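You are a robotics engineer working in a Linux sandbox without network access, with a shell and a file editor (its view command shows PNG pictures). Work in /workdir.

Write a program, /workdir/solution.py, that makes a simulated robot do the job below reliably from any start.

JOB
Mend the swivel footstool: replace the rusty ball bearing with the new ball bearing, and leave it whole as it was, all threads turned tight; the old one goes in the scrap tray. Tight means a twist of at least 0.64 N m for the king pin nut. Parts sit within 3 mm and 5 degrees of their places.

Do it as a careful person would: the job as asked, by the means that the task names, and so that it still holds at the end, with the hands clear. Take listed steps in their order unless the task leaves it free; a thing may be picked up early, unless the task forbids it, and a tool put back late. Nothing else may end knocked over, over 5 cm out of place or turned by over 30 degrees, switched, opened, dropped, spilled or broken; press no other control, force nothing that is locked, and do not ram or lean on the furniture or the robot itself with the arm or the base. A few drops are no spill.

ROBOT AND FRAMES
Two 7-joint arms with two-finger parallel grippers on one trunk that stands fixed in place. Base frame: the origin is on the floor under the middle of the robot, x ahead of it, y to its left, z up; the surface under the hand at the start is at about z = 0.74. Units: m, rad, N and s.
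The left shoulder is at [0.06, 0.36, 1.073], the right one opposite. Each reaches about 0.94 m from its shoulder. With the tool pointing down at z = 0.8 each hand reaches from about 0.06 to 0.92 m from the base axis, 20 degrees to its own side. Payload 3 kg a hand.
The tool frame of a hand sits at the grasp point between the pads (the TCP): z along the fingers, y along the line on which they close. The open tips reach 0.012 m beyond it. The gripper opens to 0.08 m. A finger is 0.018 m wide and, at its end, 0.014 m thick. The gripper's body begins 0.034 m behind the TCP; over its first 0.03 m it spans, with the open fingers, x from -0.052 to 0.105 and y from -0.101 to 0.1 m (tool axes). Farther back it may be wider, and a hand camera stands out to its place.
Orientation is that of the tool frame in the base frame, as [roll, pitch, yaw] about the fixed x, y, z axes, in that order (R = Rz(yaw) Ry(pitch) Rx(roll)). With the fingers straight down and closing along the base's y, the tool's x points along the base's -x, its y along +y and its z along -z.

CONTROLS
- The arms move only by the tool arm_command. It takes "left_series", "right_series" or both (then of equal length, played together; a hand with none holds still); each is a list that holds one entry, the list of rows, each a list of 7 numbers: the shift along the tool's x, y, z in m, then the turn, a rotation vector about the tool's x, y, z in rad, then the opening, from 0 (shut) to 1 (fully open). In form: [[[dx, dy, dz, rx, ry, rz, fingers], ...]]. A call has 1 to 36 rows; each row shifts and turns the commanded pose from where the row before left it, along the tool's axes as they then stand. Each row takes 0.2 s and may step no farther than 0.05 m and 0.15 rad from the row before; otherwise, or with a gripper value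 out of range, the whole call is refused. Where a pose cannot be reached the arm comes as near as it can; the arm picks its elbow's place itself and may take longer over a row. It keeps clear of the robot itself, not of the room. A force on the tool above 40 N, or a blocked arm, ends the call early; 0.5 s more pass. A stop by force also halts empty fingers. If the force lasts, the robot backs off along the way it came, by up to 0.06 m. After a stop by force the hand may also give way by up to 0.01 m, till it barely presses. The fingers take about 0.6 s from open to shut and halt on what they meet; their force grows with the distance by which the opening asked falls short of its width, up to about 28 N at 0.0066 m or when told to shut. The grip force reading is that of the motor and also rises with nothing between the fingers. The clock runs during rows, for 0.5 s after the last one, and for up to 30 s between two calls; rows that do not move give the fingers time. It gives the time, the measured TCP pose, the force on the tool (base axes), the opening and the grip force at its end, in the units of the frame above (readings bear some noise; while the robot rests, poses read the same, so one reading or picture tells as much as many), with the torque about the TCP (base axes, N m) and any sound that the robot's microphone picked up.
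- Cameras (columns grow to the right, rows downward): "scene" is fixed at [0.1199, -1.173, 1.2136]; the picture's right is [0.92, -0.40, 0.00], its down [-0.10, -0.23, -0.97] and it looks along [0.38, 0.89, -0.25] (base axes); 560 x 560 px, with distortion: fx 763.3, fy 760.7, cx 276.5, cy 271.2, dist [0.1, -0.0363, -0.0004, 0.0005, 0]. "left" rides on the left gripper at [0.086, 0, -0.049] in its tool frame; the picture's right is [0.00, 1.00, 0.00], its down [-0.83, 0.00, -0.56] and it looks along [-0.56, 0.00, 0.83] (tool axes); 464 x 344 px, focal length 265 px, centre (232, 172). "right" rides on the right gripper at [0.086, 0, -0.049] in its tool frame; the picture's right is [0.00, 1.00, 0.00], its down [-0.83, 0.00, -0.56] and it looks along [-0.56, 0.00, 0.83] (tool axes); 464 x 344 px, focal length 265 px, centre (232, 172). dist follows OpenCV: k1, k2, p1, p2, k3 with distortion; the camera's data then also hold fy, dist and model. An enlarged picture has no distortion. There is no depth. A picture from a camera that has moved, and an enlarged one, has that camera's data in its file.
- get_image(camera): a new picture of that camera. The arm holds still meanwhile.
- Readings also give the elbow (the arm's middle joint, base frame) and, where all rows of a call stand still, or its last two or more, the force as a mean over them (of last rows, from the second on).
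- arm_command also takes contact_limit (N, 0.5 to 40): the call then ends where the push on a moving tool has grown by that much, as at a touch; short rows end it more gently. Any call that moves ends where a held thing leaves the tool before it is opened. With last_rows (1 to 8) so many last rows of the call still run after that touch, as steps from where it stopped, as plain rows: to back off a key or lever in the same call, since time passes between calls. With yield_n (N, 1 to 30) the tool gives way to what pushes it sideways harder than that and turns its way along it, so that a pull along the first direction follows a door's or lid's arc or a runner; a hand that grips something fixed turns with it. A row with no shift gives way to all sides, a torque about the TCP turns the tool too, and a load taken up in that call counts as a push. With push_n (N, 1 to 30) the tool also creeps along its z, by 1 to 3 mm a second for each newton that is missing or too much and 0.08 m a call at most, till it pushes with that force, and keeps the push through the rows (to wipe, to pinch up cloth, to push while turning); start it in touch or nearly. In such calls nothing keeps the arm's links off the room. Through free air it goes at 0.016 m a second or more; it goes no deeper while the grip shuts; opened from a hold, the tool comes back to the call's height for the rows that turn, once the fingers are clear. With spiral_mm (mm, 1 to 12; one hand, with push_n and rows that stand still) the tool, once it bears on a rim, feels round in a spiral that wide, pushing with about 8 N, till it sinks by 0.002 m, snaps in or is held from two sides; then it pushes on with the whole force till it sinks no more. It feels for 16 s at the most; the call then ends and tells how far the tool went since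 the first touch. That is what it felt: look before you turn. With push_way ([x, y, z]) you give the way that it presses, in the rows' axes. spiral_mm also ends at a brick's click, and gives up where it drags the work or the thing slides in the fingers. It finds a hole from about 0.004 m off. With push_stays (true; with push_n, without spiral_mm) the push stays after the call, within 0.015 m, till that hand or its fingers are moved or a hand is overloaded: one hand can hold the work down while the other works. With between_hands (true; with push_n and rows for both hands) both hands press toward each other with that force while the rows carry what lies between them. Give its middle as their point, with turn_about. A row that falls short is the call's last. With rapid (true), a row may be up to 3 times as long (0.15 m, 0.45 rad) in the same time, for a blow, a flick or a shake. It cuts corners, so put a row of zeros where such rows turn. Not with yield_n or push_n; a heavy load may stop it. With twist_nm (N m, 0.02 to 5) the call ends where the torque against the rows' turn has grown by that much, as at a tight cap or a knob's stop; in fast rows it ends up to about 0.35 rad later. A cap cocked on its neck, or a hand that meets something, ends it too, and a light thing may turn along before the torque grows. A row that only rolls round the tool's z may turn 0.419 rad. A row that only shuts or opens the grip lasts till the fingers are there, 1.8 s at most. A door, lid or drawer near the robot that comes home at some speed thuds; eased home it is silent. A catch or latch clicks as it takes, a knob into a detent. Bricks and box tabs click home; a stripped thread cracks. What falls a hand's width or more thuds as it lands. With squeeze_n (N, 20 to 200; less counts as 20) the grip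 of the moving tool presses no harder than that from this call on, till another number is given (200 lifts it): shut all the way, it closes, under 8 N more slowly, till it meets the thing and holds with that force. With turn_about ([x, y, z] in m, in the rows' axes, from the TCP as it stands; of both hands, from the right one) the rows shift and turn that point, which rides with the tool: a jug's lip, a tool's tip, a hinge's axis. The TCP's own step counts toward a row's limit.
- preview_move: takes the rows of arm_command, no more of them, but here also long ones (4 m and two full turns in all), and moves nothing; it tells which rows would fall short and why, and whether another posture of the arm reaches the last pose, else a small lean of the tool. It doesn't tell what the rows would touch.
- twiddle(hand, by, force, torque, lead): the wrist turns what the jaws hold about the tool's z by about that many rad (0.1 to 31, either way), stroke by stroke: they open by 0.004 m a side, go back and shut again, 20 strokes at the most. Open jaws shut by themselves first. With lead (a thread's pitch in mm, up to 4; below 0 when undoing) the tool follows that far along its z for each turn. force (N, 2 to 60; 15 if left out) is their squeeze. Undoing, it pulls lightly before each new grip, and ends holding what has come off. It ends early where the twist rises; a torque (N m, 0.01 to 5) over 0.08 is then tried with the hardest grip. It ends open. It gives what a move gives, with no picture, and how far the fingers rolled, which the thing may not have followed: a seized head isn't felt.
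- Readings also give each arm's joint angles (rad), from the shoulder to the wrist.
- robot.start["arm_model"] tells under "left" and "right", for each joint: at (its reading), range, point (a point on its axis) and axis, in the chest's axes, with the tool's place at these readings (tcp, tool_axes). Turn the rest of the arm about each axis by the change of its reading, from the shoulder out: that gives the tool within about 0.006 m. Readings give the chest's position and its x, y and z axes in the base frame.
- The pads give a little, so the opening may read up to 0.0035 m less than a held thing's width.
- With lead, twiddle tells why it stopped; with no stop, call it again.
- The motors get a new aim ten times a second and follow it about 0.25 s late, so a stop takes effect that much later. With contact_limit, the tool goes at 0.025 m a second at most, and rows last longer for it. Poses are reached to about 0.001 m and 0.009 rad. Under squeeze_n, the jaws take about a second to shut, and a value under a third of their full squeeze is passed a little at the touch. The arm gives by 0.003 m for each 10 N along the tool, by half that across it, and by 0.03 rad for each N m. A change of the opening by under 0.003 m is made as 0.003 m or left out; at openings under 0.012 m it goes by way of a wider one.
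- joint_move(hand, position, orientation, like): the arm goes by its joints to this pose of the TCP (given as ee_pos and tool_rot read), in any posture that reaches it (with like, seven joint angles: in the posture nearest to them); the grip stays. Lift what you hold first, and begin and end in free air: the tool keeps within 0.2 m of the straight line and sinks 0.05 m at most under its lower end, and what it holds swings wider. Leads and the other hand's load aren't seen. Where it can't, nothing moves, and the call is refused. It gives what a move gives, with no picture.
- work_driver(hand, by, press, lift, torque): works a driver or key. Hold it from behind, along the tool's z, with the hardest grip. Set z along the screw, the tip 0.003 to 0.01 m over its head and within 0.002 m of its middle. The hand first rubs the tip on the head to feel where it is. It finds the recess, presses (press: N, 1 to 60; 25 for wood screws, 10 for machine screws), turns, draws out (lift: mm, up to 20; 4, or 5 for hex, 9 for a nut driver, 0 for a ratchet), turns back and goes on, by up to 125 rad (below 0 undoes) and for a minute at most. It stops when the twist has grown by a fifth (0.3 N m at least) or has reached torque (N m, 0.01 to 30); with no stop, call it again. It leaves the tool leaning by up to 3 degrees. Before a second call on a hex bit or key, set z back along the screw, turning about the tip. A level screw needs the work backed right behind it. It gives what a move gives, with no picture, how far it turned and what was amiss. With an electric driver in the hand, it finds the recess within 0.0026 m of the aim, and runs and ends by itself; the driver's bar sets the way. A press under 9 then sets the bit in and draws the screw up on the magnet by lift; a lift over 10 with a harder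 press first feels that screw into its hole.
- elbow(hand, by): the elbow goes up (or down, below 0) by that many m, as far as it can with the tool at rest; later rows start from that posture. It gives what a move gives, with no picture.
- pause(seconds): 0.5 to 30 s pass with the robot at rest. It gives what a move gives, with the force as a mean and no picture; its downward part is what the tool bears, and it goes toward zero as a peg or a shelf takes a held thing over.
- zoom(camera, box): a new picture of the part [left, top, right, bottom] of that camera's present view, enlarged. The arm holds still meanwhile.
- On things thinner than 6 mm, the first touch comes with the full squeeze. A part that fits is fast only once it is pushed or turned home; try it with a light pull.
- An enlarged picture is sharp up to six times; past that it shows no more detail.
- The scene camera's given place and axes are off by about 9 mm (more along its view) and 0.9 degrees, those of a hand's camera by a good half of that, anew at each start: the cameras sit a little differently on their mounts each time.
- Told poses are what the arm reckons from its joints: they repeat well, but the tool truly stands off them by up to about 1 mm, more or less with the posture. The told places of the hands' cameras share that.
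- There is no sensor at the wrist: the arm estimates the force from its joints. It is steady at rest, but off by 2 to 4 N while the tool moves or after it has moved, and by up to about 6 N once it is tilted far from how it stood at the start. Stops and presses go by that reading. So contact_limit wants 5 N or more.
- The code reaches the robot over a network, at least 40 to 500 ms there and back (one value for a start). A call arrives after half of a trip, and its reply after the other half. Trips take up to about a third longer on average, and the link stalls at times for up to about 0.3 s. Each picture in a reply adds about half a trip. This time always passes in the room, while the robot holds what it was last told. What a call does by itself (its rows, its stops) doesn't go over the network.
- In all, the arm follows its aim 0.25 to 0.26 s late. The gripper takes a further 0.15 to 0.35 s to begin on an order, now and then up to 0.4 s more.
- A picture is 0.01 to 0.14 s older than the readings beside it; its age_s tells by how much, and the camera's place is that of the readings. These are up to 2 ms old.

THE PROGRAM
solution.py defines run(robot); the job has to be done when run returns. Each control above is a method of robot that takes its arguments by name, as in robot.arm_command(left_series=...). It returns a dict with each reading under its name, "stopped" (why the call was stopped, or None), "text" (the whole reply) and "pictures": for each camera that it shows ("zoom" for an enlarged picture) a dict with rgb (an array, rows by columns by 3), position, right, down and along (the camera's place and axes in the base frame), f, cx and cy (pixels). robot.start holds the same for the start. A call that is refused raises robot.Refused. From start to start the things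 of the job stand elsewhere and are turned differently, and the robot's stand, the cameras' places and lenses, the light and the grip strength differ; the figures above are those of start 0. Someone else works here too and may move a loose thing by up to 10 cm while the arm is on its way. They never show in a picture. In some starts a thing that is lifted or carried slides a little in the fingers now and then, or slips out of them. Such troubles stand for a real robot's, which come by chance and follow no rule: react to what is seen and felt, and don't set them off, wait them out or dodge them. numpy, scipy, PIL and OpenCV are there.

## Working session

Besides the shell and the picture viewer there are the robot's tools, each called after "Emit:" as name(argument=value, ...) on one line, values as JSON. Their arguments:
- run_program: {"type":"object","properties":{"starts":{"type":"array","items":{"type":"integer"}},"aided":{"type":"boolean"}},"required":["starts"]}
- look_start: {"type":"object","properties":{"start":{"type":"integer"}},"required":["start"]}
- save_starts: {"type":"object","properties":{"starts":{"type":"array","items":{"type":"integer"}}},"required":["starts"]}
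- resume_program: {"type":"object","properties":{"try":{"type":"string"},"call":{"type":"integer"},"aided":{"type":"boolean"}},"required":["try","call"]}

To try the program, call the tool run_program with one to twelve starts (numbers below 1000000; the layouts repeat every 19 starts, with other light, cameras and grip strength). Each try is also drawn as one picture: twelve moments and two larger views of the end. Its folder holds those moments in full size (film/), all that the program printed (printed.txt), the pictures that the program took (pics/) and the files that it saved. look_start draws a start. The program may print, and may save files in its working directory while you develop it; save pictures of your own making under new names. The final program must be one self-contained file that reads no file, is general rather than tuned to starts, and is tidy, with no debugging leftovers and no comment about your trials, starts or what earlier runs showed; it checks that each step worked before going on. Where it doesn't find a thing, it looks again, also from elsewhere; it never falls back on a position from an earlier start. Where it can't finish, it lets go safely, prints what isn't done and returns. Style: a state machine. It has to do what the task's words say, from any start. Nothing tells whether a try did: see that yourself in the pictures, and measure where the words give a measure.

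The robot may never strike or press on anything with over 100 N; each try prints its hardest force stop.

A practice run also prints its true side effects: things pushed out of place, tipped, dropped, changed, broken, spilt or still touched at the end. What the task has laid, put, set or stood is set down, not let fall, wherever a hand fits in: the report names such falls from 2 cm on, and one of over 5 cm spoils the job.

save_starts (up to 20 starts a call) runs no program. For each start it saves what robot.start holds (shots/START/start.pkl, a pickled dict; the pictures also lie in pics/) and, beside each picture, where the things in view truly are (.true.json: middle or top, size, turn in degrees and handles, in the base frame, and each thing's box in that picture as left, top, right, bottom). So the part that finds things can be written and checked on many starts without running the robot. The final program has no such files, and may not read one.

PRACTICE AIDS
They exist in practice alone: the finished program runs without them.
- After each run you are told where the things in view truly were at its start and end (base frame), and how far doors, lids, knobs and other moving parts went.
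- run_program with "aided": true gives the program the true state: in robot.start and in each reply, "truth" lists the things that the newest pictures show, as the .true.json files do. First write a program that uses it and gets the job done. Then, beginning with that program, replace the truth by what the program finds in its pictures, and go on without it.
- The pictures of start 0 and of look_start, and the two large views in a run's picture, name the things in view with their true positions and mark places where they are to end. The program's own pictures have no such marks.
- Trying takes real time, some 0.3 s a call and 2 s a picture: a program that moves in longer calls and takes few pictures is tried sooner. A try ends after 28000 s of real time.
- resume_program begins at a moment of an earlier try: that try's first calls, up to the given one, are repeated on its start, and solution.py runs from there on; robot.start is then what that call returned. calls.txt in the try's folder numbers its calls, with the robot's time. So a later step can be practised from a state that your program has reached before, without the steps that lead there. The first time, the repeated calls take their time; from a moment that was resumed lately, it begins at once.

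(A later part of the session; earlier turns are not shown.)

```bash
cd /workdir && sed -n 1,360p src/p5_bench.py
```

```text
# ---------------------------------------------------------------- finding and handling

PIN_TOP = 0.884
TIPS = 0.012
TIP_GAP = 0.0016
HAND_RADIUS = 0.115
HAND_OUTLINE = [(x, side * y, 0) for side in (-1, 1)
                for x, y in ((0.052, 0.03), (0.032, 0.1), (-0.032, 0.1), (-0.105, 0.03))]
YAWS = np.arange(-pi, pi, pi / 6)
LEDGES = (TABLE, TABLE + 0.035, TABLE + 0.125)
FAIR, SURE = 0.45, 0.55

# How far a pose may stray from the expected one: along x, y, z, and about them.
UPRIGHT = [0.01, 0.01, 0.0001, 0.001, 0.001, 0.1]
LYING = [0.01, 0.01, 0.0015, 0.01, 0.01, 0.1]
ROUGHLY = [0.01, 0.01, 0.008, 0.02, 0.02, 0.1]
ASKEW = [0.015, 0.015, 0.015, 0.15, 0.15, 0.15]
IN_HAND = [0.005, 0.001, 0.003, 0.01, 0.1, 0.03]
PIVOTED = [0.005, 0.001, 0.0001, 0.01, 0.1, 0.03]


class Stuck(Exception):
    """The job cannot go on."""


def tip_height(hand, opening):
    """The height of the fingertips' lowest corner."""
    corners = list(product((-0.009, 0.009), (-opening / 2 - 0.014, opening / 2 + 0.014), [-TIPS]))
    return transform(hand, corners)[:, 2].min()


def hand_room(hand, width, opening, points):
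    """The least gap to the table or these points, for a hand that comes in along its axis and shuts to this width."""
    x, y, z = transform(inverse(hand), points).T
    parts = ((-0.01, 0.01, width / 2 or -1, opening / 2 + 0.016, -TIPS),
             (-0.011, 0.011, -1, opening / 2 + 0.035, 0.015),
             (-0.033, 0.033, -1, 0.1, 0.034), (-0.105, 0.052, -1, 0.035, 0.034))
    gaps = [np.max([back - x, x - front, inner - abs(y), abs(y) - outer, bottom - z], axis=0).min()
            for back, front, inner, outer, bottom in parts]
    return min(*gaps, transform(hand @ pose(z=0.034), HAND_OUTLINE)[:, 2].min() - TABLE - 0.004)


class Bench:
    """The two arms, the things on the table, and the ways to find and move them."""

    def __init__(self, robot):
        self.robot = robot
        self.arms = []
        self.left, self.right = Arm(robot, "left", self.arms), Arm(robot, "right", self.arms)
        self.table = TableMap()
        self.stool = None
        self.lookouts = [(arm, pose(x, y, 1.08, 0, radians(pitch))) for arm, x, y, pitch in (
            (self.left, 0.48, 0.36, 34), (self.left, 0.68, 0.28, 26),
            (self.right, 0.48, -0.16, 34), (self.right, 0.68, -0.14, 26))]

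        leaning = [(tilt, 0) for tilt in (15, 30, 45, 60, 80)]
        self.seat = Thing("seat", SEAT, 0.046, 0.002, 2 * pi, [(0, 0.12)], seated=0.025, detail=SLOTS,
                          grips=[pose(z=-0.008, yaw=yaw) for yaw in (0, pi)], width=0.030, standoff=0.11,
                          tumbles=product((12, 25, 38, 52), range(0, 180, 20)))
        self.nut = Thing("nut", NUT, 0.0082, 0.0004, pi / 3, [(0, 0.04)], seated=0.0,
                         grips=[pose(z=0.005, yaw=pi / 6)], width=0.017, standoff=0.045, tumbles=[(30, 0), (90, 0)])
        self.cross = Thing("cross", CROSS, 0.008, 0.0012, pi / 2, [(0, 0.095)], seated=-0.009, standoff=0.1,
                           grips=[pose(z=0.005, yaw=(k + 0.5) * pi / 2) for k in range(4)], width=0.052,
                           tumbles=product((12, 25, 40, 55), (0, 30, 60)))
        self.ring = Thing("ring", RING, 0.009, 0.0007, 0, [(0, 0.057)], seated=-0.017,
                          grips=[pose(z=0.0042)], width=0.056, tumbles=leaning)
        self.rusty, self.new = (Thing(name, BEARING, 0.009, 0.0007, 0, [(0, 0.054)], seated=-0.027,
                                      grips=[pose(z=0.0042)], width=0.050, tumbles=leaning)
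                                for name in ("rusty bearing", "new bearing"))
        self.spanner = Spanner()
        self.tray = Thing("tray", TRAY, 0.025, 0.0015, pi, [(0, 0.085)])
        self.pin = Thing("king pin", PIN, 0.0, 0.0003, 0, [(0, 0.12)], seated=0.0)
        self.base = Thing("base", FEET, 0.03, 0.002, pi / 2, [(0, 0.14)])
        self.things = [self.seat, self.nut, self.cross, self.ring, self.rusty, self.new, self.spanner, self.tray,
                       self.pin]

    # ---- getting about

    def other(self, arm):
        return self.right if arm is self.left else self.left

    def holder(self, thing):
        return next((arm for arm in self.arms if arm.load is thing), None)

    def safe_height(self, arm):
        """The height at which the hand and its load pass over everything on the table."""
        tops = [thing.points()[:, 2].max() for thing in self.things if thing.place is not None]
        hang = arm.aim[2, 3] - arm.load.lowest(arm.aim @ arm.held) if arm.load else TIPS
        return max([PIN_TOP, *tops]) + hang + 0.039

    def travel(self, arm, goal):
        """Goes up, across above everything on the table, and down to the goal."""
        height = self.safe_height(arm)
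        if distance(arm.aim, goal) > 0.03 or angle_between(arm.aim, goal) > 0.3:
            if arm.aim[2, 3] < height - 0.005:
                arm.go(raised(arm.aim, height - arm.aim[2, 3]))
            arm.raise_elbow()
            arm.swing_over(raised(goal, max(0.0, height - goal[2, 3])))
        if np.linalg.norm(to_twist(inverse(arm.aim) @ goal)) > 0.005 or (not arm.load and
                                                                         abs(arm.width - arm.opening) > 0.004):
            self.approach(arm, goal)
            arm.aim = arm.pose

    def approach(self, arm, goal):
        """Goes straight to the goal; low down beside the stool, it goes slowly and stops at a touch."""
        if self.stool is None or goal[2, 3] > PIN_TOP - 0.02 or not 0.02 < distance(goal, self.stool) < 0.21:
            arm.go(goal)
        elif arm.play(arm.route(goal, 0.005), contact_limit=12.0):
            raise Setback(f"the {arm.side} hand met something on its way down")

    def park(self, arm):
        rest = pose(0.36, math.copysign(0.45, arm.shoulder[1]), 1.06)
        if distance(arm.aim, rest) > 0.02:
            self.travel(arm, rest)

    def use(self, arm, goal):
        """Brings an arm to the goal, with the other one out of its way."""
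        self.park(self.other(arm))
        self.travel(arm, goal)

    def over(self, arm, point, height, roll=0.0):
        """The hand's pose straight over a point, with its wrist rolled this far from the middle."""
        return pose(*point[:2], point[2] + height, bearing_to(arm.shoulder, point) + roll)

    # ---- room on the table

    def lying(self, but=None):
        return [thing for thing in self.things if thing.place is not None and not thing.on_stool and thing is not but]

    def is_askew(self, thing):
        """Tells whether a loose thing leans, or lies on top of another."""
        return not thing.on_stool and (tilt_of(thing.place) > 0.01
                                       or thing.place[2, 3] > TABLE + thing.height + 0.001)

    def obstacles(self, but):
        """Points on the stool's base and on all the other things whose places are known."""
        others = [thing for thing in self.things if thing.place is not None and thing is not but]
        return np.vstack([transform(pose(*self.stool[:3, 3], yaw_of(self.base.place)), BASE_BODY),
                          *(transform(thing.place, SEAT_BODY) for thing in others if thing is self.seat),
                          *(thing.points() for thing in others)])

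    def headroom(self, but=None):
        """The distance from points to whatever may stand tall enough to meet a lowered hand."""
        low = self.table.bare | self.table.low
        low &= ~self.table.within(self.stool[:3, 3], 0.115 if self.seat.on_stool else 0.09)
        if self.seat in self.lying(but):
            low &= ~self.table.under(self.seat)
        return self.table.clearance(low)

    def rate_hands(self, arm, hands, thing, width, opening):
        """A cost for each pose of the hand at the thing: low where it has room, endless where it cannot go."""
        headroom, obstacles = self.headroom(thing), self.obstacles(thing)
        costs = np.full(len(hands), np.inf)
        for index, hand in enumerate(hands):
            above = hand @ pose(z=thing.standoff)
            way_in = [hand] + [raised(above, rise) for rise in np.arange(0.0, max(0.01, 0.99 - above[2, 3]), 0.03)]
            if tilt_of(hand) > radians(56) or not arm.reaches(hand) or not arm.reaches(way_in[-1], 0.712):
                continue
            cost = 0.1 * abs(arm.roll(hand)) + 3 * tilt_of(hand)
            cost += sum(angle_between(hand, failed) < radians(25) for failed in thing.failed_grips)
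            if not thing.on_stool:
                room = min(hand_room(stop, width, opening, obstacles) for stop in [raised(hand, 0.03), *way_in])
                if room < -0.001 or tip_height(hand, opening) < TABLE - 0.003:
                    continue
                cost += 150 * max(0.0, 0.008 - room)
            if hand[2, 3] < TABLE + 0.08:
                cost += 40 * max(0.0, 0.04 - headroom(transform(hand, HAND_OUTLINE)).min())
            costs[index] = cost
        return costs

    def free_spot(self, thing, holder, taker):
        """A bare place on the table where one arm can lay the thing and another, or it, can take it up.

        A place with ample room and easy reach is preferred to one that merely serves.
        """
        free = self.table.bare & ~self.table.within(self.stool[:3, 3], 0.15)
        for other in self.lying(thing):
            free &= ~self.table.under(other)
        space, headroom = self.table.clearance(free), self.headroom(thing)
        aside = (-0.25, 0.3) if thing is self.seat else (-0.12, 0.18)
        wish = self.stool[:2, 3] + aside if holder is taker is self.left else np.array([0.46, 0.0])
        points = self.table.points[::3, ::3].reshape(-1, 3)
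        points = points[space(points) > 0.04]
        points = points[np.argsort(np.linalg.norm(points[:, :2] - wish, axis=1))]

        def serves(arm, hand, stretch):
            return arm.reaches(hand, stretch, 0.4) and headroom(transform(hand, HAND_OUTLINE)).min() > 0.02

        for room, gap, stretch in ((0.09, 0.01, 0.68), (0.06, 0.0, 0.695)):
            for point, roll in product(points[headroom(points) > room], sorted(YAWS, key=abs)):
                laid = self.over(holder, point, 0.0, roll) @ holder.held
                place = pose(*laid[:2, 3], TABLE + thing.height, yaw_of(laid))
                if (all(space(transform(place, (x, 0, 0))) > radius + gap for x, radius in thing.footprint)
                        and serves(holder, place @ inverse(holder.held), stretch)
                        and any(serves(taker, turned @ grip, stretch)
                                for turned in thing.alike(place) for grip in thing.grips)):
                    return place
        raise Stuck(f"there is no free place for the {thing.name}")

    # ---- looking

    def sight(self, arm, thing, guess, reach=0.01, span=0.08, spread=LYING, shape=None, heights=(0.0,), least=SURE):
        """Looks for the thing close to a guess, from where the hand is now."""
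        view = arm.look(surroundings(shape or thing.shape, guess, reach))
        cell = max(thing.cell, view.pixel_size(guess[:3, 3]))
        guesses = [guess @ pose(z=height, yaw=turn) for turn in thing.turns(cell, span) for height in heights]
        found = locate(view, shape or thing.shape, guesses, reach, cell, spread)
        if shape is None and found.quality > 0.4:
            found = self.right_way_round(thing, found, cell, spread)
        log("sight", arm.side, thing.name, fmt(found.place), "q%.2f" % found.quality, "off", np.round(1000 * (found.place - guess)[:3, 3], 1), DBG.true(thing.name))  #dbg
        return found if found.quality >= least and self.has_its_colour(thing, found) else None

    def right_way_round(self, thing, found, cell, spread):
        """The seat's two ends look nearly alike, and so do the spanner's two faces: takes the better fit."""
        if thing is self.seat:
            shape, guess = thing.shape, found.place @ pose(yaw=pi)
        elif thing is self.spanner:
            shape, guess = carried(thing.shape, MIRROR), found.place
        else:
            return found
        other = locate(found.edges.view, shape, [guess @ pose(yaw=turn) for turn in (-0.02, 0, 0.02)],
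                       0.008, cell, spread)
        log("other way", thing.name, "%.2f against %.2f" % (other.quality, found.quality))  #dbg
        if other.quality < found.quality + 0.04:
            return found
        if thing is self.spanner:
            thing.turn_over()
        return other

    def has_its_colour(self, thing, found):
        """Tells the round parts apart: the old bearing is brown, the new one golden, the ring grey."""
        if thing not in (self.ring, self.rusty, self.new):
            return True
        view = found.edges.view
        face = tint(view.sample(view.project(transform(found.place, arc(22.5e-3, 24)[0]))))
        red, blue = np.median(face, axis=0) - np.median(view.camera.table_tints, axis=0)
        brown = red > max(0.25, -0.8 * blue)
        log("tint", thing.name, "%.2f %.2f" % (red, blue))  #dbg
        return brown if thing is self.rusty else not brown and (blue < -0.12 if thing is self.new else blue > -0.4)

    def note(self, thing, place):
        """Notes a thing's pose; if it lies flat on the table as far as a camera can tell, it is taken to do so."""
        flat = pose(*place[:2, 3], TABLE + thing.height, yaw_of(place))
        rise = transform(place - flat, thing.shape.points)[:, 2]
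        if abs(rise.mean()) < 0.003 and np.ptp(rise) < 0.008 and tilt_of(place) < radians(15):
            thing.place = flat
        else:
            thing.place = level(place) if thing.on_stool else place

    def confirm(self, arm, thing):
        """Makes sure that the thing is still where it was, and notes its exact place."""
        found = self.sight(arm, thing, thing.place, 0.015, least=FAIR if self.is_askew(thing) else SURE)
        if not found:
            thing.lose(thing.place)
            raise Setback(f"the {thing.name} is not where it was")
        turn = 0.0 if thing.period else yaw_of(inverse(found.place) @ thing.place)
        self.note(thing, found.place @ pose(yaw=turn))

    def tiles(self, arm, thing):
        """Nine overlapping parts of the camera's view, each as a picture and a point in its middle."""
        camera, whole = arm.camera, arm.look() if thing.cell > 0.0005 else None
        for corner in product(range(3), repeat=2):
            corner = np.array(corner) * camera.size // 4
            view = whole or arm.look_into([*corner.tolist(), *(corner + camera.size // 2).tolist()])
            yield view, transform(view.pose(), [*((corner + camera.size / 4 - camera.centre) / camera.focal), 1])

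    def strewn(self, tiles, thing, rests):
        """For each tile its picture, these poses of the thing in its middle, and how far round them it reaches."""
        centred = pose(*-thing.shape.points.mean(0)[:2])
        for view, middle in tiles:
            guesses = [pose(*view.at_height(middle, rest[2, 3])[:2]) @ rest @ centred for rest in rests]
            yield view, guesses, 0.27 * (view.pose()[2, 3] - rests[0][2, 3])

    def candidates(self, thing, regions, spread):
        """The three best fits of the thing round the guesses of these regions, each at another place."""
        cell, centre = 2.5 * thing.cell, thing.shape.points.mean(0)
        apart = 0.3 * np.ptp(thing.shape.points[:, 0])
        matches = []
        for view, guesses, reach in regions:
            guesses = [guess for guess in guesses if view.faces(thing.shape, guess) > 0.35]
            if guesses:
                matches += [(*found, view) for found in match(view, thing.shape, guesses, reach, cell, pose())]
        fits, spots = [], np.zeros((0, 3))
        for score, guess, view in sorted(matches, key=lambda found: -found[0]):
            spot = view.at_height(transform(guess, centre), TABLE)
            if score < 0.3 or len(fits) == 40:
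                break
            if (np.linalg.norm(spots - spot, axis=1) < apart).sum() < 5 and not self.is_taken(view, spot, thing):
                fit = refine(view, thing.shape, guess, cell, spread)
                fits.append(refine(view, thing.shape, fit.place, max(thing.cell, view.pixel_size(spot)), spread))
                spots = np.vstack([spots, spot])
        order = sorted(range(len(fits)), key=lambda index: -fits[index].quality)
        log("candidates", thing.name, [(fmt(fits[index].place), round(float(fits[index].quality), 2)) for index in order[:2]])  #dbg
        return [fits[index] for rank, index in enumerate(order) if fits[index].quality > 0.35
                and not (np.linalg.norm(spots[order[:rank]] - spots[index], axis=1) < apart).any()][:3]

    def is_taken(self, view, spot, thing):
        """Tells whether a round part is looked for where the stool's cup or another round part is seen."""
        if thing.period or thing.on_stool:
            return False
        known = [other.place[:3, 3] for other in (self.ring, self.rusty, self.new) if other.place is not None]
        if self.stool is not None:
            known.append(self.stool[:3, 3] - [0, 0, 0.036])
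        return any(np.linalg.norm(view.at_height(point, TABLE) - spot) < 0.01 for point in known)

    def scan(self, arm, thing):
        """Searches the camera's whole view for a thing that lies level, on the table or in its place on the stool."""
        ground = PIN_TOP + thing.seated - thing.height if thing.on_stool else TABLE
        rests = [raised(rest, ground) for rest in thing.flat_rests(2.5 * thing.cell)]
        for fit in self.candidates(thing, self.strewn(self.tiles(arm, thing), thing, rests), ROUGHLY):
            found = self.sight(arm, thing, fit.place, 0.006, 0.03, ROUGHLY)
            if found:
                thing.place = pose(*found.place[:2, 3], ground + thing.height, yaw_of(found.place))
                self.table.low |= self.table.under(thing, 0.09 if thing.on_stool else 0.01)
                return True
        return False

    def scan_fallen(self, arm, thing):
        """Searches the camera's whole view for a thing that may lie flat, lean, or lie on top of another."""
        tiles, cell = list(self.tiles(arm, thing)), 2.5 * thing.cell
        flat, view = thing.flat_rests(cell), tiles[0][0]
        tipped = [raised(rest, ledge) for ledge in LEDGES for rest in flat + thing.tipped_rests(cell)
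                  if ledge == TABLE or tilt_of(rest) < radians(20)]
        propped = [pose(*self.stool[:2, 3], TABLE) @ rest for rest in thing.propped_rests(cell)]
        for regions, spread, least in (
                (self.strewn(tiles, thing, [raised(rest, TABLE) for rest in flat]), ROUGHLY, 0.7),
                ([*self.strewn(tiles, thing, tipped), (view, propped, 0.05)], ASKEW, FAIR)):
            for fit in self.candidates(thing, regions, spread):
                found = self.sight(arm, thing, fit.place, 0.006, 0.03, spread, least=least)
                place = self.cross_check(arm, thing, found) if found else None
                if place is not None:
                    self.note(thing, place)
                    self.table.low |= self.table.under(thing, 0.01)
                    return True
        return thing is self.spanner and self.scan_edgewise(view)

    def stands_round(self, arm, point, back, yaws):
        """The poses in which the hand's camera looks down and inward at a point, where the arm can take them."""
        room = self.table.room()
        stands = [pose(*point[:2], 1.05, yaw) @ pose(-back, pitch=radians(24)) for yaw in yaws]
        return [stand for stand in stands if arm.reaches(stand)
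                and (room(stand[:3, 3]) > HAND_RADIUS or distance(stand, self.stool) < 0.2)]

    def cross_check(self, arm, thing, first):
        """Looks at a fallen thing from a second place; gives the pose on which both views agree, or None."""
        start, shape = arm.aim, thing.shape
        middle = transform(first.place, shape.points.mean(0))

        def eye(hand):
            return (hand @ arm.camera.place())[:3, 3]

        def squareness(hand):
            return (eye(hand) - middle) @ first.place[:3, 2] / np.linalg.norm(eye(hand) - middle)

        if not self.can_rest(thing, first.place, 0.03):
            return None
        stands = [stand for back in (0.03, 0.1, 0.17) for stand in self.stands_round(arm, middle, back, YAWS)
                  if np.linalg.norm(eye(stand) - eye(start)) > 0.08]
        if not stands:
            return first.place if first.quality > 0.7 else None
```

```bash
cd /workdir && sed -n 361,690p src/p5_bench.py
```

```text
        self.travel(arm, max(stands, key=squareness))
        second = self.sight(arm, thing, first.place, 0.015, 0.06, ASKEW, shape, least=FAIR)
        if second:
            place, edge_sets = second.place, [first.edges, second.edges]
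            for softness, reach in ((8.0, 1.5), (2.0, 1.0), (1.0, 0.6)):
                place = solve(edge_sets, place, second.place, ASKEW, softness)
                edge_sets = [find_edges(edges.view, shape, place, reach * thing.cell) for edges in edge_sets]
            qualities = [edges.quality for edges in edge_sets]
            log("both views", fmt(place), np.array(qualities), "low %.1f" % (1000 * (thing.lowest(place) - TABLE)))  #dbg
            if min(qualities) > 0.35 and max(qualities) > SURE and self.can_rest(thing, place, 0.006):
                return place
        self.travel(arm, start)
        return None

    def can_rest(self, thing, place, slack):
        """Tells whether the thing would lie over open table in this pose, and not below it."""
        middle = transform(place, thing.shape.points.mean(0))
        return thing.lowest(place) > TABLE - slack and self.table.room()(middle) > 0.02

    def scan_edgewise(self, view):
        """Looks for the spanner standing on edge, when it shows as a mere streak of its length."""
        for points in self.table.streaks(view):
            corners = cv2.boxPoints(cv2.minAreaRect(points[:, :2].astype(np.float32)))
            across, along = sorted(corners[[0, 2]] - corners[1], key=np.linalg.norm)
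            if 0.2 < np.linalg.norm(along) < 0.25 and np.linalg.norm(across) < 0.055:
                middle = view.at_height(points.mean(0), TABLE + 0.018)
                self.spanner.place = self.spanner.on_edge(middle, bearing_to((0, 0), along))
                log("edgewise", fmt(self.spanner.place), middle * 1000, np.linalg.norm(along), np.linalg.norm(across), DBG.true("spanner"))  #dbg
                return True
        return False

    def search_stands(self, thing):
        """Places to search from: round the stool or the spot where the thing was last seen, then all over."""
        if thing.last_seen is not None:
            room = self.table.room()
            if self.stool is not None and distance(thing.last_seen, self.stool) < 0.15:
                yaws = bearing_to(thing.last_seen[:3, 3], self.stool[:3, 3]) + np.radians([0, 70, -70, 140, -140])
                yield from ((self.left, stand) for stand in self.stands_round(self.left, self.stool[:3, 3], 0.07, yaws))
            for shift in ((0, 0), (-0.14, 0), (0, 0.2), (0, -0.2), (0.14, 0)):
                target = np.r_[thing.last_seen[:2, 3] + shift, 1.05]
                arm = min(self.arms, key=lambda arm: np.linalg.norm(target - arm.shoulder) + 0.2 * bool(arm.load))
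                for point in np.linspace(target, (0.5, 0.1, 1.05), 10):
                    stand = self.over(arm, point, 0.0) @ pose(pitch=radians(24))
                    if room(point) > HAND_RADIUS and arm.reaches(stand):
                        yield arm, stand
                        break
        for shift in ((0, 0), (-0.03, 0.1), (-0.03, -0.1)):
            yield from ((arm, pose(*shift) @ lookout) for arm, lookout in self.lookouts)

    def search(self, thing):
        """Searches for a thing whose place is not known; one that was on the stool may have fallen off."""
        may_fall = bool(thing.tumbles) and self.stool is not None
        for arm, stand in self.search_stands(thing):
            if not arm.load:
                arm.opening = arm.FULL_OPENING
            self.use(arm, stand)
            if (self.scan_fallen if may_fall and not thing.on_stool else self.scan)(arm, thing):
                return
        if not (may_fall and thing.on_stool):
            raise Stuck(f"the {thing.name} is nowhere to be seen")
        thing.on_stool = False
        self.search(thing)

    def calibrate(self, arm, thing, shape, stands, height_spread):
        """Finds how the camera sits on the hand, from views of one thing taken from all round it."""
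        camera, edge_sets, place = arm.camera, [], thing.place
        spread = [0.05, 0.05, height_spread, 0.003, 0.003, 0.2]
        reach, heights = (0.004, (0.0,)) if camera.calibrated else (0.02, (-0.007, 0.0, 0.007))
        for roll, back, height in stands:
            middle = transform(place, shape.points.mean(0) * [1, 1, 0])
            hand = self.over(arm, middle, height, radians(roll)) @ pose(back)
            if arm.reaches(hand):
                arm.go(hand) if edge_sets else self.use(arm, hand)
                found = self.sight(arm, thing, place, reach, 0.04, ROUGHLY, shape, heights)
                if found:
                    edge_sets.append(found.edges)
                    for softness in (30, 8, 2):
                        place = solve(edge_sets, place, thing.place, spread, softness, camera)
        if len(edge_sets) >= 4:
            edge_sets = [find_edges(edges.view, shape, place, thing.cell) for edges in edge_sets]
            place = solve(edge_sets, place, thing.place, spread, 1.0, camera)
        log("calibrated", arm.side, camera.mount * 1000, fmt(place), [round(float(e.quality), 2) for e in edge_sets])  #dbg
        if len(edge_sets) < 4 or np.median([edges.quality for edges in edge_sets]) < 0.35:
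            camera.mount = camera.expected_mount
            thing.lose(thing.place)
            raise Setback(f"the views of the {thing.name} do not agree")
        camera.calibrated, camera.expected_mount = True, camera.mount
        camera.mount_spread = np.array([0.001] * 3 + [0.004] * 3)
        self.note(thing, place)

    def sight_load(self, arm):
        """The pose of the thing in hand, in the hand's frame, or None if it is not to be seen."""
        thing = arm.load
        shape = carried(thing.detail, arm.held)
        view = arm.look(surroundings(shape, arm.pose, 0.006))
        spread, slides = (PIVOTED, [0.0]) if thing is self.spanner else (IN_HAND, np.arange(-0.006, 0.003, 0.002))
        for drops, pitches in (([0.0], [0]), (slides, range(-24, 25, 3))):
            guesses = [view.hand @ pose(z=drop, pitch=radians(pitch)) for drop in drops for pitch in pitches]
            found = locate(view, shape, guesses, 0.007, min(thing.cell, 0.0007), spread, min(len(guesses), 8))
            if found.quality > 0.8:
                break
        slide = inverse(view.hand) @ found.place
        log("grip", thing.name, fmt(slide @ arm.held), "q%.2f" % found.quality, "slide", np.round(1000 * slide[:3, 3], 1), "%.1f°" % math.degrees(to_twist(slide)[4]), "w", arm.width, DBG.true(thing.name))  #dbg
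        return slide @ arm.held if found.quality >= 0.4 else None

    def check_grip(self, arm):
        """Notes how the thing sits in the fingers, since it may have slid; tells whether it was seen."""
        held = self.sight_load(arm)
        if held is not None:
            arm.held = held
            if arm.load is not self.spanner:
                arm.midline = float(np.clip(held[1, 3], -0.003, 0.003))
        return held is not None

    # ---- taking and laying down

    def plan_grip(self, arm, thing, grips, goals=None):
        """The thing's pose and the one of these grips with which the arm takes it best, and reaches the goals."""
        options = [(place, grip) for grip in grips if all(arm.reaches(goal @ grip) for goal in goals or ())
                   for place in thing.alike(thing.place)]
        costs = self.rate_hands(arm, [place @ grip for place, grip in options], thing, thing.width,
                                min(thing.width + 0.018, arm.FULL_OPENING))
        return options[costs.argmin()] if np.isfinite(costs).any() else None

    def plan_taking(self, arm, thing, goals):
        """Which hand takes the thing up and how: this one if it can, with a proper grip rather than a makeshift."""
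        for grips, taker in product((thing.grips, thing.makeshift_grips()), (arm, self.other(arm))):
            plan = self.plan_grip(taker, thing, grips, goals if taker is arm and grips is thing.grips else None)
            if plan:
                return taker, *plan
        return None

    def take(self, arm, thing, place, grip):
        """Looks at the thing once more from close by, and grips it."""
        makeshift = not any(np.allclose(grip, proper) for proper in thing.grips)
        thing.failed_grips.append(place @ grip)
        arm.opening = min(thing.width + 0.018, arm.FULL_OPENING)
        self.use(arm, place @ grip @ pose(z=thing.standoff))
        thing.place = place
        self.confirm(arm, thing)
        if angle_between(thing.place, place) > radians(10):
            arm.go(raised(arm.aim, 0.02))
            return
        hand = arm.gripping(thing.place, grip) @ pose(z=-0.002 if self.is_askew(thing) else 0.0)
        hand = raised(hand, max(0.0, TABLE + TIP_GAP - tip_height(hand, arm.opening)))
        self.lower_fingers(arm, thing, hand, 0.025 if thing is self.seat else thing.height + 0.006)
        held = inverse(arm.pose) @ thing.place
        arm.set_fingers(0.0)
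        log("closed on", thing.name, arm.width, arm.squeeze, fmt(held), arm.force)  #dbg
        if not -0.004 < arm.width - thing.width < 0.005:
            arm.set_fingers(thing.width + 0.018)
            arm.go(arm.aim @ pose(z=thing.standoff))
            raise Setback(f"the fingers missed the {thing.name}")
        arm.load, arm.held, arm.makeshift = thing, held, makeshift
        thing.failed_grips = []
        if thing.home is None:
            thing.home = thing.place

    def lower_fingers(self, arm, thing, hand, depth):
        """Lowers the open fingers round the thing by this depth, feeling for anything in their way."""
        self.approach(arm, hand @ pose(z=depth))
        arm.trim(hand @ pose(z=depth), 0.0007)
        for _ in range(2):
            touched = arm.feel(-hand[:3, 2] * arm.short_of(hand), 6.0, 0.0012)
            if not touched or arm.short_of(hand) < 0.0035:
                log("lowered", touched, "%.1f" % (1000 * arm.short_of(hand)), "tips %.1f" % (1000 * (tip_height(arm.pose, arm.opening) - TABLE)))  #dbg
                if touched:
                    arm.go(arm.pose @ pose(z=0.0012))
                return
        arm.go(arm.aim @ pose(z=0.04))
        raise Setback(f"the fingers came down on top of the {thing.name}")

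    def lift(self, arm):
        """Draws the thing just gripped straight up, off the table or the king pin."""
        thing = arm.load
        top = arm.pose[2, 3] + (0.025 + max(0.0, thing.height - thing.seated) if thing.on_stool else 0.033)
        for _ in range(4):
            if not arm.feel_to(top, 15.0, 0.004):
                was_loose, place = not thing.on_stool, self.table.under(thing)
                thing.place, thing.on_stool = None, False
                if was_loose:
                    self.table.bare |= place & self.table.low
                    self.carry_clear(arm)
                return
        arm.go(raised(thing.place @ inverse(arm.held), 0.001), 0.002)
        self.release(arm)
        raise Setback(f"the {thing.name} does not come away")

    def carry_clear(self, arm):
        """Brings a fallen thing out from under the top of the stool."""
        points = transform(arm.aim, np.vstack([transform(arm.held, arm.load.shape.points), HAND_OUTLINE]))
        gap = np.linalg.norm(points[points[:, 2] < PIN_TOP - 0.015, :2] - self.stool[:2, 3], axis=1).min(initial=1.0)
        if gap < 0.1:
            outward = pose(yaw=bearing_to(self.stool[:3, 3], arm.aim[:3, 3]))[:3, 0]
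            arm.feel(outward * (0.1 - gap), 15.0, 0.005)

    def release(self, arm):
        """Opens the fingers and draws the hand up to where it sees the thing."""
        thing, arm.load = arm.load, None
        thing.place = level(arm.pose @ arm.held)
        arm.set_fingers(thing.width + 0.012)
        arm.go(raised(arm.aim, 0.02), 0.007)
        arm.go(raised(arm.aim, thing.standoff - 0.02))

    def set_down(self, arm, place):
        """Lays the thing in hand at the place, lowering it until it is borne or the fingertips are all but down."""
        thing = arm.load
        self.use(arm, raised(place @ inverse(arm.held), 0.04))
        self.check_grip(arm)
        hand = place @ inverse(arm.held)
        slack = tip_height(hand, thing.width) - (place[2, 3] - thing.height) - TIP_GAP + 0.0005
        arm.go(raised(hand, 0.012))
        for _ in range(3):
            touched = arm.feel_to(hand[2, 3] - min(slack, 0.012), 6.0, 0.0015)
            if not touched or arm.pose[2, 3] < hand[2, 3] + 0.003:
                break
        log("set down", thing.name, touched, "%.1f" % (1000 * (arm.pose[2, 3] - hand[2, 3])), fmt(place))  #dbg
        if arm.pose[2, 3] > hand[2, 3] + 0.009 if touched else slack > 0.012:
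            self.table.bare &= ~self.table.within(place[:3, 3], 0.06)
            arm.go(raised(hand, 0.04))
            raise Setback(f"the {thing.name} finds no rest there")
        self.release(arm)
        thing.place[2, 3] = place[2, 3]
        self.confirm(arm, thing)

    def put_aside(self, arm, taker=None):
        self.set_down(arm, self.free_spot(arm.load, arm, taker or arm))

    def ways_out(self, thing):
        """The shifts that bring a thing into the open, best first; one that stands on edge is tipped over."""
        points, others = thing.points()[::2, :2], KDTree(self.obstacles(thing)[:, :2])
        ways, lengths = [pose(yaw=yaw)[:3, 0] for yaw in np.arange(0, 2 * pi, pi / 12)], (0.03, 0.05, 0.08)
        if tilt_of(thing.place) > radians(72):
            ways, lengths = [way for way in ways if abs(way @ thing.place[:3, 2]) > 0.85], (0.03,)

        def worth(shift):
            gaps = [np.minimum(others.query(points + share * shift[:2])[0], 0.06) for share in (0.3, 0.65, 1.0)]
            remote = np.linalg.norm(points.mean(0) + shift[:2] - (0.5, 0.2))
            return np.mean(gaps) + np.min(gaps, axis=1).mean() - 0.3 * max(0.25, remote)

        return sorted((way * length for way in ways for length in lengths), key=worth, reverse=True)

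    def plan_drag(self, thing):
        """The arm, the pose in which its shut fingertips rest on the thing, and the shift to drag it by."""
        points = thing.points()
        middle = points.mean(0)
        radii = np.linalg.norm(points - middle, axis=1)
        rim = points[radii > 0.5 * radii.max()]
        spots = middle + 0.7 * (rim[::len(rim) // 12] - middle)
        options = []
        for arm in (arm for arm in self.arms if not arm.load):
            hands = [self.over(arm, spot, TIPS + 0.002, roll) @ pose(pitch=radians(lean))
                     for spot in spots for roll in YAWS for lean in (0, -18, 25, -35)]
            costs = self.rate_hands(arm, hands, thing, 0.0, 0.0)
            options += [(cost, arm, hand) for cost, hand in zip(costs, hands) if np.isfinite(cost)]
        for shift in self.ways_out(thing):
            across = np.cross(shift, [0, 0, 1]) / np.linalg.norm(shift)
            plans = [(cost + 30 * abs((hand[:3, 3] - middle) @ across), arm, hand)
                     for cost, arm, hand in options if arm.reaches(pose(*shift) @ hand)]
            if plans:
                return *min(plans, key=lambda plan: plan[0])[1:], shift
        raise Stuck(f"the {thing.name} is out of reach")

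    def drag(self, thing):
        """Presses the shut fingertips on a thing that they cannot get round, and draws it into the open."""
        arm, hand, shift = self.plan_drag(thing)
        points = thing.points()
        log("drag", thing.name, fmt(thing.place), arm.side, fmt(hand), shift * 1000)  #dbg
        near = points[np.linalg.norm(points[:, :2] - hand[:2, 3], axis=1) < 0.035]
        thing.failed_grips.append(hand)
        arm.opening = 0.0
        self.use(arm, hand @ pose(z=thing.standoff))
        thing.lose(thing.place)
        self.approach(arm, hand @ pose(z=near[:, 2].max(initial=hand[2, 3] - TIPS) + TIPS + 0.008 - hand[2, 3]))
        if arm.feel(-hand[:3, 2] * (arm.short_of(hand) + 0.006), 6.0, 0.0015):
            log("pressed", fmt(arm.pose), arm.force)  #dbg
            arm.play(arm.route(pose(*shift) @ arm.aim, 0.003), push_n=8.0, contact_limit=20.0)
            log("dragged", fmt(arm.pose), arm.force)  #dbg
            thing.last_seen, thing.failed_grips = pose(*shift) @ thing.last_seen, []
        arm.go(arm.aim @ pose(z=thing.standoff), 0.01)

    def carrier(self, thing, places):
        """An arm that can lay the thing at one of the places, and the first such place."""
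        for arm in sorted(self.arms, key=lambda arm: arm.load is not thing):
            grips = [inverse(arm.held)] if arm.load is thing else thing.grips
            for place in places:
                if any(arm.reaches(place @ grip) and arm.reaches(raised(place @ grip, 0.2)) for grip in grips):
                    return arm, place
        raise Stuck(f"the place for the {thing.name} is out of reach")

    def fetch(self, arm, thing, goals=None, lift=True):
        """Gets the thing into this hand; from out of its reach it comes by way of a nearer spot."""
        for _ in range(12):
            holder = self.holder(thing)
            if holder is arm and not arm.makeshift and all(
                    arm.reaches(goal @ inverse(arm.held), 0.71, 0.05) for goal in goals or ()):
                return
            if holder:
                self.put_aside(holder, arm)
            elif arm.load:
                self.put_aside(arm)
            elif thing.place is None:
                self.search(thing)
            else:
                self.pick_up(arm, thing, goals, lift)
        raise Setback(f"the {thing.name} has not come to hand")

    def pick_up(self, arm, thing, goals=None, lift=True):
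        """Takes the thing with this hand or else the other.

        Where neither gets a grip on it, a loose cross that is in the way comes off, or the thing is dragged clear.
        """
        plan = self.plan_taking(arm, thing, goals)
        if plan and (thing.on_stool or len(thing.failed_grips) < 3):
            taker, place, grip = plan
            self.take(taker, thing, place, grip)
            if taker.load and (lift or not thing.on_stool):
                self.lift(taker)
        elif thing.on_stool:
            raise Stuck(f"the {thing.name} is out of reach")
        elif self.cross.on_stool and not self.nut.on_stool and distance(thing.place, self.stool) < 0.17:
            self.pick_up(self.left, self.cross)
        else:
            self.drag(thing)
```

```bash
cd /workdir && sed -n 1,380p src/p6_job.py
```

```text
# ---------------------------------------------------------------- the job

PITCH = 0.0015
PRESS, PRESS_RADIUS = 34.0, 0.08
JAW_CLEAR = 0.022
TRAY_FLOOR = 0.004
TWIST_AIM, TWIST_ENOUGH, TWIST_LOOSE = 1.2, 1.0, 0.4
MOST_VISITS = 20


class Job(Bench):
    """The states of the job. Each does its step, checks it and names the next one."""

    def __init__(self, robot):
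        super().__init__(robot)
        self.mishaps = (Setback, robot.Refused, np.linalg.LinAlgError, cv2.error)
        self.interrupted = None
        self.failed_strokes = 0
        self.seat_on_base = 0.0
        self.nut_tight = False

    def run(self):
        state, visits = self.survey, Counter()
        state = _resume(self, state)  #dbg
        while state:
            _state(self, state)  #dbg
            if state not in (self.recover, self.tidy):
                self.interrupted = state
            visits[state] += 1
            try:
                if visits[state] > MOST_VISITS:
                    raise Stuck("it does not come right")
                state = state()
            except self.mishaps as setback:
                log("SETBACK", setback, "" if isinstance(setback, Setback) else _tb.format_exc())  #dbg
                print(f"Trying again, since {setback}.")
                state = self.recover
            except Stuck as reason:
                log("STUCK", reason)  #dbg
                print(f"Leaving a step undone, since {reason}.")
                visits.clear()
                state = self.skip_step()

    # ---- the stool

    def over_pin(self, height, roll=0.0):
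        return self.over(self.left, self.stool[:3, 3], height, roll)

    def seat_of(self, thing, yaw=0.0):
        """The pose of a part in its place on the stool."""
        return pose(*self.stool[:2, 3], self.stool[2, 3] + thing.seated, yaw)

    def is_seated(self, thing):
        return (thing.on_stool and thing.place is not None
                and abs(thing.place[2, 3] - self.seat_of(thing)[2, 3]) < 0.0022)

    def seat_yaw(self):
        """The seat's turn when it stands on the base as it did at first."""
        return yaw_of(self.base.place) + self.seat_on_base

    def follow_stool(self, axis):
        """Notes where the king pin, with all that is on it, now stands."""
        self.stool[:2, 3] = axis[:2, 3]
        for thing in self.things:
            if thing.on_stool and thing.place is not None:
                thing.place[:2, 3] = axis[:2, 3]

    def sight_axis(self, thing, height=0.0, spread=UPRIGHT, heights=(0.0,)):
        """Finds the king pin, or the nut at about this height on it, from where the left hand is."""
        guess = raised(self.seat_of(thing), height)
        for reach in (0.004, 0.02):
            found = self.sight(self.left, thing, guess, reach, None, spread, None, heights)
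            if found:
                thing.place = level(found.place)
                self.follow_stool(thing.place)
                return thing.place
        thing.lose(guess)
        raise Setback(f"the {thing.name} is not where it was")

    def sight_cross(self):
        """Notes how the cross, which swivels freely, stands on the stool; tells whether it was seen."""
        arm, cross = self.left, self.cross
        self.use(arm, self.over_pin(0.1))
        guess = self.seat_of(cross, yaw_of(cross.place))
        found = self.sight(arm, cross, guess, 0.006, 0.1) or self.sight(arm, cross, guess, 0.03, pi / 4)
        if found:
            cross.place = level(found.place)
            if distance(cross.place, self.stool) > 0.003:
                self.follow_stool(cross.place)
        return bool(found)

    def confirm_cross(self):
        if not self.sight_cross():
            self.cross.lose(self.cross.place)
            raise Setback("the cross is not where it was")

    def sight_base(self):
        """Notes how the base's feet are turned, within an eighth of a turn of how they were."""
        arm, base = self.left, self.base
        guess = pose(*self.stool[:2, 3], TABLE + base.height, yaw_of(base.place))
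        for roll in (0.0, -1.0, 1.0):
            self.use(arm, self.over_pin(0.15, roll) @ pose(-0.04))
            found = self.sight(arm, base, guess, 0.004, pi / 4, least=0.3)
            if found:
                base.place = level(found.place)
                return

    def swivel(self, yaw):
        """Grips the seat on the stool and swivels it, with the cross under it, to this turn."""
        arm, seat = self.left, self.seat
        turned = self.seat_of(seat, yaw)
        self.fetch(arm, seat, [turned], lift=False)
        arm.go(turned @ inverse(self.seat_of(seat, yaw_of(seat.place))) @ arm.aim)
        seat.place = level(arm.pose @ arm.held)
        self.cross.place = self.seat_of(self.cross, yaw)

    # ---- states: taking stock

    def survey(self):
        """Maps the table and finds the stool, the spanner, the new bearing and the tray."""
        self.seat.on_stool = True
        for arm, lookout in self.lookouts:
            self.use(arm, lookout)
            for opening in (0.0, arm.FULL_OPENING):
                arm.set_fingers(opening)
                self.table.add(arm.look())
            if lookout[0, 3] > 0.6:
                for thing in [self.seat] if arm is self.left else [self.spanner, self.new, self.tray]:
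                    if thing.place is None:
                        self.scan(arm, thing)
        for thing in (self.seat, self.new, self.spanner, self.tray):
            if thing.place is None:
                self.search(thing)
        return self.study_spanner

    def study_spanner(self):
        """Calibrates the right camera on the spanner."""
        self.calibrate(self.right, self.spanner, self.spanner.shape,
                       [(0, -0.02, 0.26), (-50, 0.0, 0.2), (30, 0.0, 0.2), (90, 0.02, 0.2), (150, 0.04, 0.2),
                        (60, 0.0, 0.27)], 0.0005)
        return self.study_seat

    def study_seat(self):
        """Tells the seat's two ends apart by the corners of its slots, and calibrates the left camera on them."""
        seat, arm = self.seat, self.left
        self.use(arm, self.over(arm, seat.place[:3, 3], 0.17) @ pose(-0.02))
        view = arm.look(surroundings(SLOTS, seat.place, 0.02))
        fits = [locate(view, SLOTS, [seat.place @ pose(z=height, yaw=way + turn) for turn in (-0.08, 0, 0.08)
                                     for height in (-0.006, 0.006)], 0.02, 0.0012, ROUGHLY) for way in (0, pi)]
        log("seat ways", [(fmt(f.place), round(float(f.quality), 2)) for f in fits])  #dbg
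        best = max(fits, key=lambda fit: fit.quality)
        if best.quality < SURE:
            seat.lose(seat.place)
            raise Setback("the seat is not where it was")
        seat.place = pose(*best.place[:2, 3], seat.place[2, 3], yaw_of(best.place))
        self.calibrate(arm, seat, SLOTS, [(0, -0.02, 0.17), (-70, 0.0, 0.08), (-150, 0.0, 0.08),
                                          (-100, -0.02, 0.17), (20, 0.0, 0.08), (95, 0.0, 0.08)], 0.0005)
        self.stool = raised(seat.place, -seat.seated)
        self.base.place = seat.place.copy()
        for thing in (self.nut, self.cross, self.ring, self.rusty, self.pin):
            thing.on_stool, thing.place = True, self.seat_of(thing, yaw_of(seat.place))
        return self.lift_seat

    # ---- states: taking the stool apart

    def lift_seat(self):
        """Swivels the seat until an arm of the cross points at the right shoulder, lifts it off and lays it aside."""
        arm = self.left
        if self.seat.on_stool:
            toward = bearing_to(self.stool[:3, 3], self.right.shoulder)
            self.swivel(self.seat_yaw() + wrap(toward - self.seat_yaw(), pi / 2))
            self.lift(arm)
        if arm.load:
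            self.put_aside(arm)
        return self.study_nut

    def study_nut(self):
        """Feels the height of the nut, refines the camera's mount on its sharp edges, and looks at the base.

        The mount also tells how near to its jaw the spanner must be held for the camera to see it.
        """
        arm, nut = self.left, self.nut
        arm.opening = 0.006
        self.use(arm, self.over_pin(0.05))
        self.sight_axis(nut, 0.0, LYING, (-0.002, 0.0, 0.002))
        arm.go(self.over_pin(TIPS + 0.008))
        touched = arm.feel((0, 0, -0.016), 6.0, 0.0015)
        felt = arm.pose[2, 3] - TIPS
        log("nut felt at", felt, "seen at", nut.place[2, 3])  #dbg
        arm.go(self.over_pin(0.05))
        if not touched or abs(felt - nut.place[2, 3]) > 0.004:
            raise Setback("the nut is not felt where it is seen")
        nut.place[2, 3] = felt
        arm.opening = 0.05
        self.calibrate(arm, nut, NUT, [(0, 0.0, 0.03), (-90, 0.0, 0.03), (-180, 0.0, 0.03), (-150, 0.055, 0.03),
                                       (-60, 0.0, 0.13), (30, 0.055, 0.03), (90, 0.0, 0.03)], 0.0001)
        self.stool[2, 3] = nut.place[2, 3]
        self.follow_stool(nut.place)
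        self.spanner.hold_at(max(self.spanner.grips[0][0, 3], arm.camera.place()[0, 3] - 0.005))
        seat_yaw = self.seat_yaw()
        self.sight_base()
        self.seat_on_base = seat_yaw - yaw_of(self.base.place)
        return self.loosen_nut

    def loosen_nut(self):
        """Works the spanner until the nut turns freely; where that cannot be told, the fingers try it."""
        if self.failed_strokes % 3 == 2:
            self.failed_strokes += 1
            return self.unscrew_nut
        swing, twist = self.work_spanner(radians(45), 3.0)
        if twist < TWIST_LOOSE or swing > radians(35):
            self.failed_strokes = 0
            return self.unscrew_nut
        return self.loosen_nut

    def unscrew_nut(self):
        """Spins the loosened nut off with the fingers and lays it aside."""
        arm, nut = self.left, self.nut
        if arm.load is self.spanner:
            self.put_aside(arm)
        if nut.on_stool and not arm.load:
            before = self.fingers_round_nut(0.003)
            self.twiddle(-8.0 if before < 0.001 else -16.0)
            if arm.squeeze < 5 or abs(arm.width - nut.width) > 0.004:
                arm.go(raised(arm.aim, 0.02), 0.005)
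                risen = self.nut_height(before + 0.002) > before + 0.001
                return self.unscrew_nut if risen or before > 0.001 else self.loosen_nut
            arm.load, arm.opening, arm.makeshift = nut, 0.0, False
            arm.held = pose(y=arm.midline) @ inverse(nut.grips[0])
        if nut.on_stool:
            self.lift(arm)
        if arm.load:
            self.put_aside(arm)
        self.failed_strokes = 0
        return self.strip_pin

    def strip_pin(self):
        """Takes the cross, the ring and the rusty bearing off the king pin, one at a time."""
        arm = self.left
        if not arm.load:
            thing = next((thing for thing in (self.cross, self.ring, self.rusty) if thing.on_stool), None)
            if thing is None:
                return self.scrap_bearing
            self.fetch(arm, thing)
        elif arm.load.on_stool:
            self.lift(arm)
        if arm.load is self.rusty:
            return self.scrap_bearing
        self.put_aside(arm)
        return self.strip_pin

    def tray_places(self):
        """Places on the tray's floor, turned so that the fingers open along its length."""
        floor = raised(self.tray.place, TRAY_FLOOR + self.rusty.height - self.tray.height)
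        return [floor @ pose(yaw=way + turn) for turn in (0, -0.3, 0.3) for way in (-pi / 2, pi / 2)]

    def is_scrapped(self):
        rusty, tray = self.rusty, self.tray
        if rusty.place is None or tray.place is None:
            return False
        x, y, z = (inverse(tray.place) @ rusty.place)[:3, 3]
        return abs(x) < 0.036 and abs(y) < 0.026 and z < -0.005 and tilt_of(rusty.place) < radians(10)

    def scrap_bearing(self):
        """Lays the rusty bearing in the scrap tray."""
        if self.is_scrapped():
            return self.stack_pin
        if self.tray.place is None:
            self.search(self.tray)
        arm, place = self.carrier(self.rusty, self.tray_places())
        self.fetch(arm, self.rusty)
        self.use(arm, raised(place @ inverse(arm.held), 0.13))
        self.confirm(arm, self.tray)
        carrier, place = self.carrier(self.rusty, self.tray_places())
        if carrier is arm:
            self.set_down(arm, place)
        return self.scrap_bearing

    # ---- states: putting it together

    def stack_pin(self):
        """Puts the new bearing, the ring and the cross on the king pin, one at a time."""
        arm = self.left
        thing = next((thing for thing in (self.new, self.ring, self.cross) if not self.is_seated(thing)), None)
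        if thing is None:
            return self.start_nut
        if thing is self.cross:
            yaw = yaw_of(thing.home)
            self.fetch(arm, thing, [self.seat_of(thing, yaw)])
        else:
            self.fetch(arm, thing)
            yaw = yaw_of(self.over_pin(0.0) @ arm.held)
        self.line_up(yaw)
        self.lower_into_place(self.seat_of(thing, yaw), thing.height - thing.seated)
        thing.on_stool = True
        self.release(arm)
        self.confirm(arm, thing)
        if not self.is_seated(thing):
            raise Setback(f"the {thing.name} does not sit in its place")
        return self.stack_pin

    def line_up(self, yaw):
        """Brings the part in hand over the king pin, and looks at both."""
        arm = self.left
        self.use(arm, pose(*self.stool[:2, 3], self.stool[2, 3] + 0.06, yaw) @ inverse(arm.held))
        if not self.check_grip(arm) or tilt_of(arm.held) > radians(8):
            self.put_aside(arm)
            raise Setback("the part sits badly in the fingers")
        self.sight_axis(self.pin)

    def lower_into_place(self, place, depth):
        """Lowers the part in hand by this depth, over the king pin or into the cross's holes."""
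        arm, thing = self.left, self.left.load
        hand = place @ inverse(arm.held)
        arm.go(raised(hand, depth + 0.01))
        arm.settle(raised(hand, depth + 0.003))
        spirals = [3.0, 5.0]
        for _ in range(8):
            before = arm.pose[2, 3]
            touched = arm.feel_to(hand[2, 3] - 0.007, 8.0)
            blocked = before - arm.pose[2, 3] < 0.0006
            log("inserted", touched, np.round(1000 * (arm.pose - hand)[:3, 3], 1), arm.force)  #dbg
            if touched and arm.pose[2, 3] < hand[2, 3] + (0.003 if blocked else 0.0015):
                return
            if not touched or (blocked and not spirals):
                break
            if blocked:
                arm.play([arm.aim] * 2, push_n=8.0, spiral_mm=spirals.pop(0))
                log("spiral", fmt(arm.pose), DBG.reply["stopped"])  #dbg
        arm.go(raised(arm.aim, hand[2, 3] + depth + 0.01 - arm.pose[2, 3]), 0.004)
        self.put_aside(arm)
        raise Setback(f"the {thing.name} does not go into its place")

    def start_nut(self):
        """Sets the nut on the king pin and turns it until the thread holds it."""
        arm, nut = self.left, self.nut
        if nut.on_stool:
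            if arm.load:
                self.release(arm)
            return self.run_nut_down
        self.fetch(arm, nut)
        if not self.is_seated(self.cross):
            return self.stack_pin
        yaw = yaw_of(self.over_pin(0.0, radians(105)) @ arm.held)
        self.line_up(yaw)
        hand = raised(self.seat_of(nut, yaw), nut.height) @ inverse(arm.held)
        arm.go(raised(hand, 0.01))
        arm.settle(raised(hand, 0.003))
        nut.on_stool = arm.feel_to(hand[2, 3] - 0.007)
        log("nut on pin", nut.on_stool, np.round(1000 * (arm.pose - hand)[:3, 3], 1), arm.force)  #dbg
        if nut.on_stool:
            start = arm.aim @ arm.held
            arm.play([raised(start @ pose(yaw=-angle), -0.002 - PITCH * angle / (2 * pi)) @ inverse(arm.held)
                      for angle in np.linspace(0, radians(300), 40)])
            log("turned", fmt(start), fmt(arm.pose @ arm.held), arm.force, arm.torque)  #dbg
            arm.go(arm.pose)
            nut.on_stool = arm.feel((0, 0, 0.005), 6.0, 0.001)
        if not nut.on_stool:
            arm.go(raised(arm.aim, 0.02))
            raise Setback("the thread has not taken the nut")
        log("pulled", fmt(arm.pose @ arm.held))  #dbg
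        return self.start_nut

    def run_nut_down(self):
        """Spins the nut down with the fingers until it sits."""
        arm, nut = self.left, self.nut
        if not nut.on_stool:
            return self.start_nut
        before = self.fingers_round_nut(0.0)
        stopped = self.twiddle(min(16.0, 2 * pi * max(before, 0.0) / PITCH + 2.0), torque=0.15)
        arm.go(raised(arm.aim, 0.02), 0.005)
        after = self.nut_height(max(0.0, before - 0.003))
        return self.tighten_nut if stopped and after < 0.001 else self.run_nut_down

    def tighten_nut(self):
        """Works the spanner until the twist is well over what is asked."""
        _, twist = self.work_spanner(radians(-50), TWIST_AIM)
        self.nut_tight = twist >= TWIST_ENOUGH
        return self.return_spanner if self.nut_tight else self.tighten_nut
```

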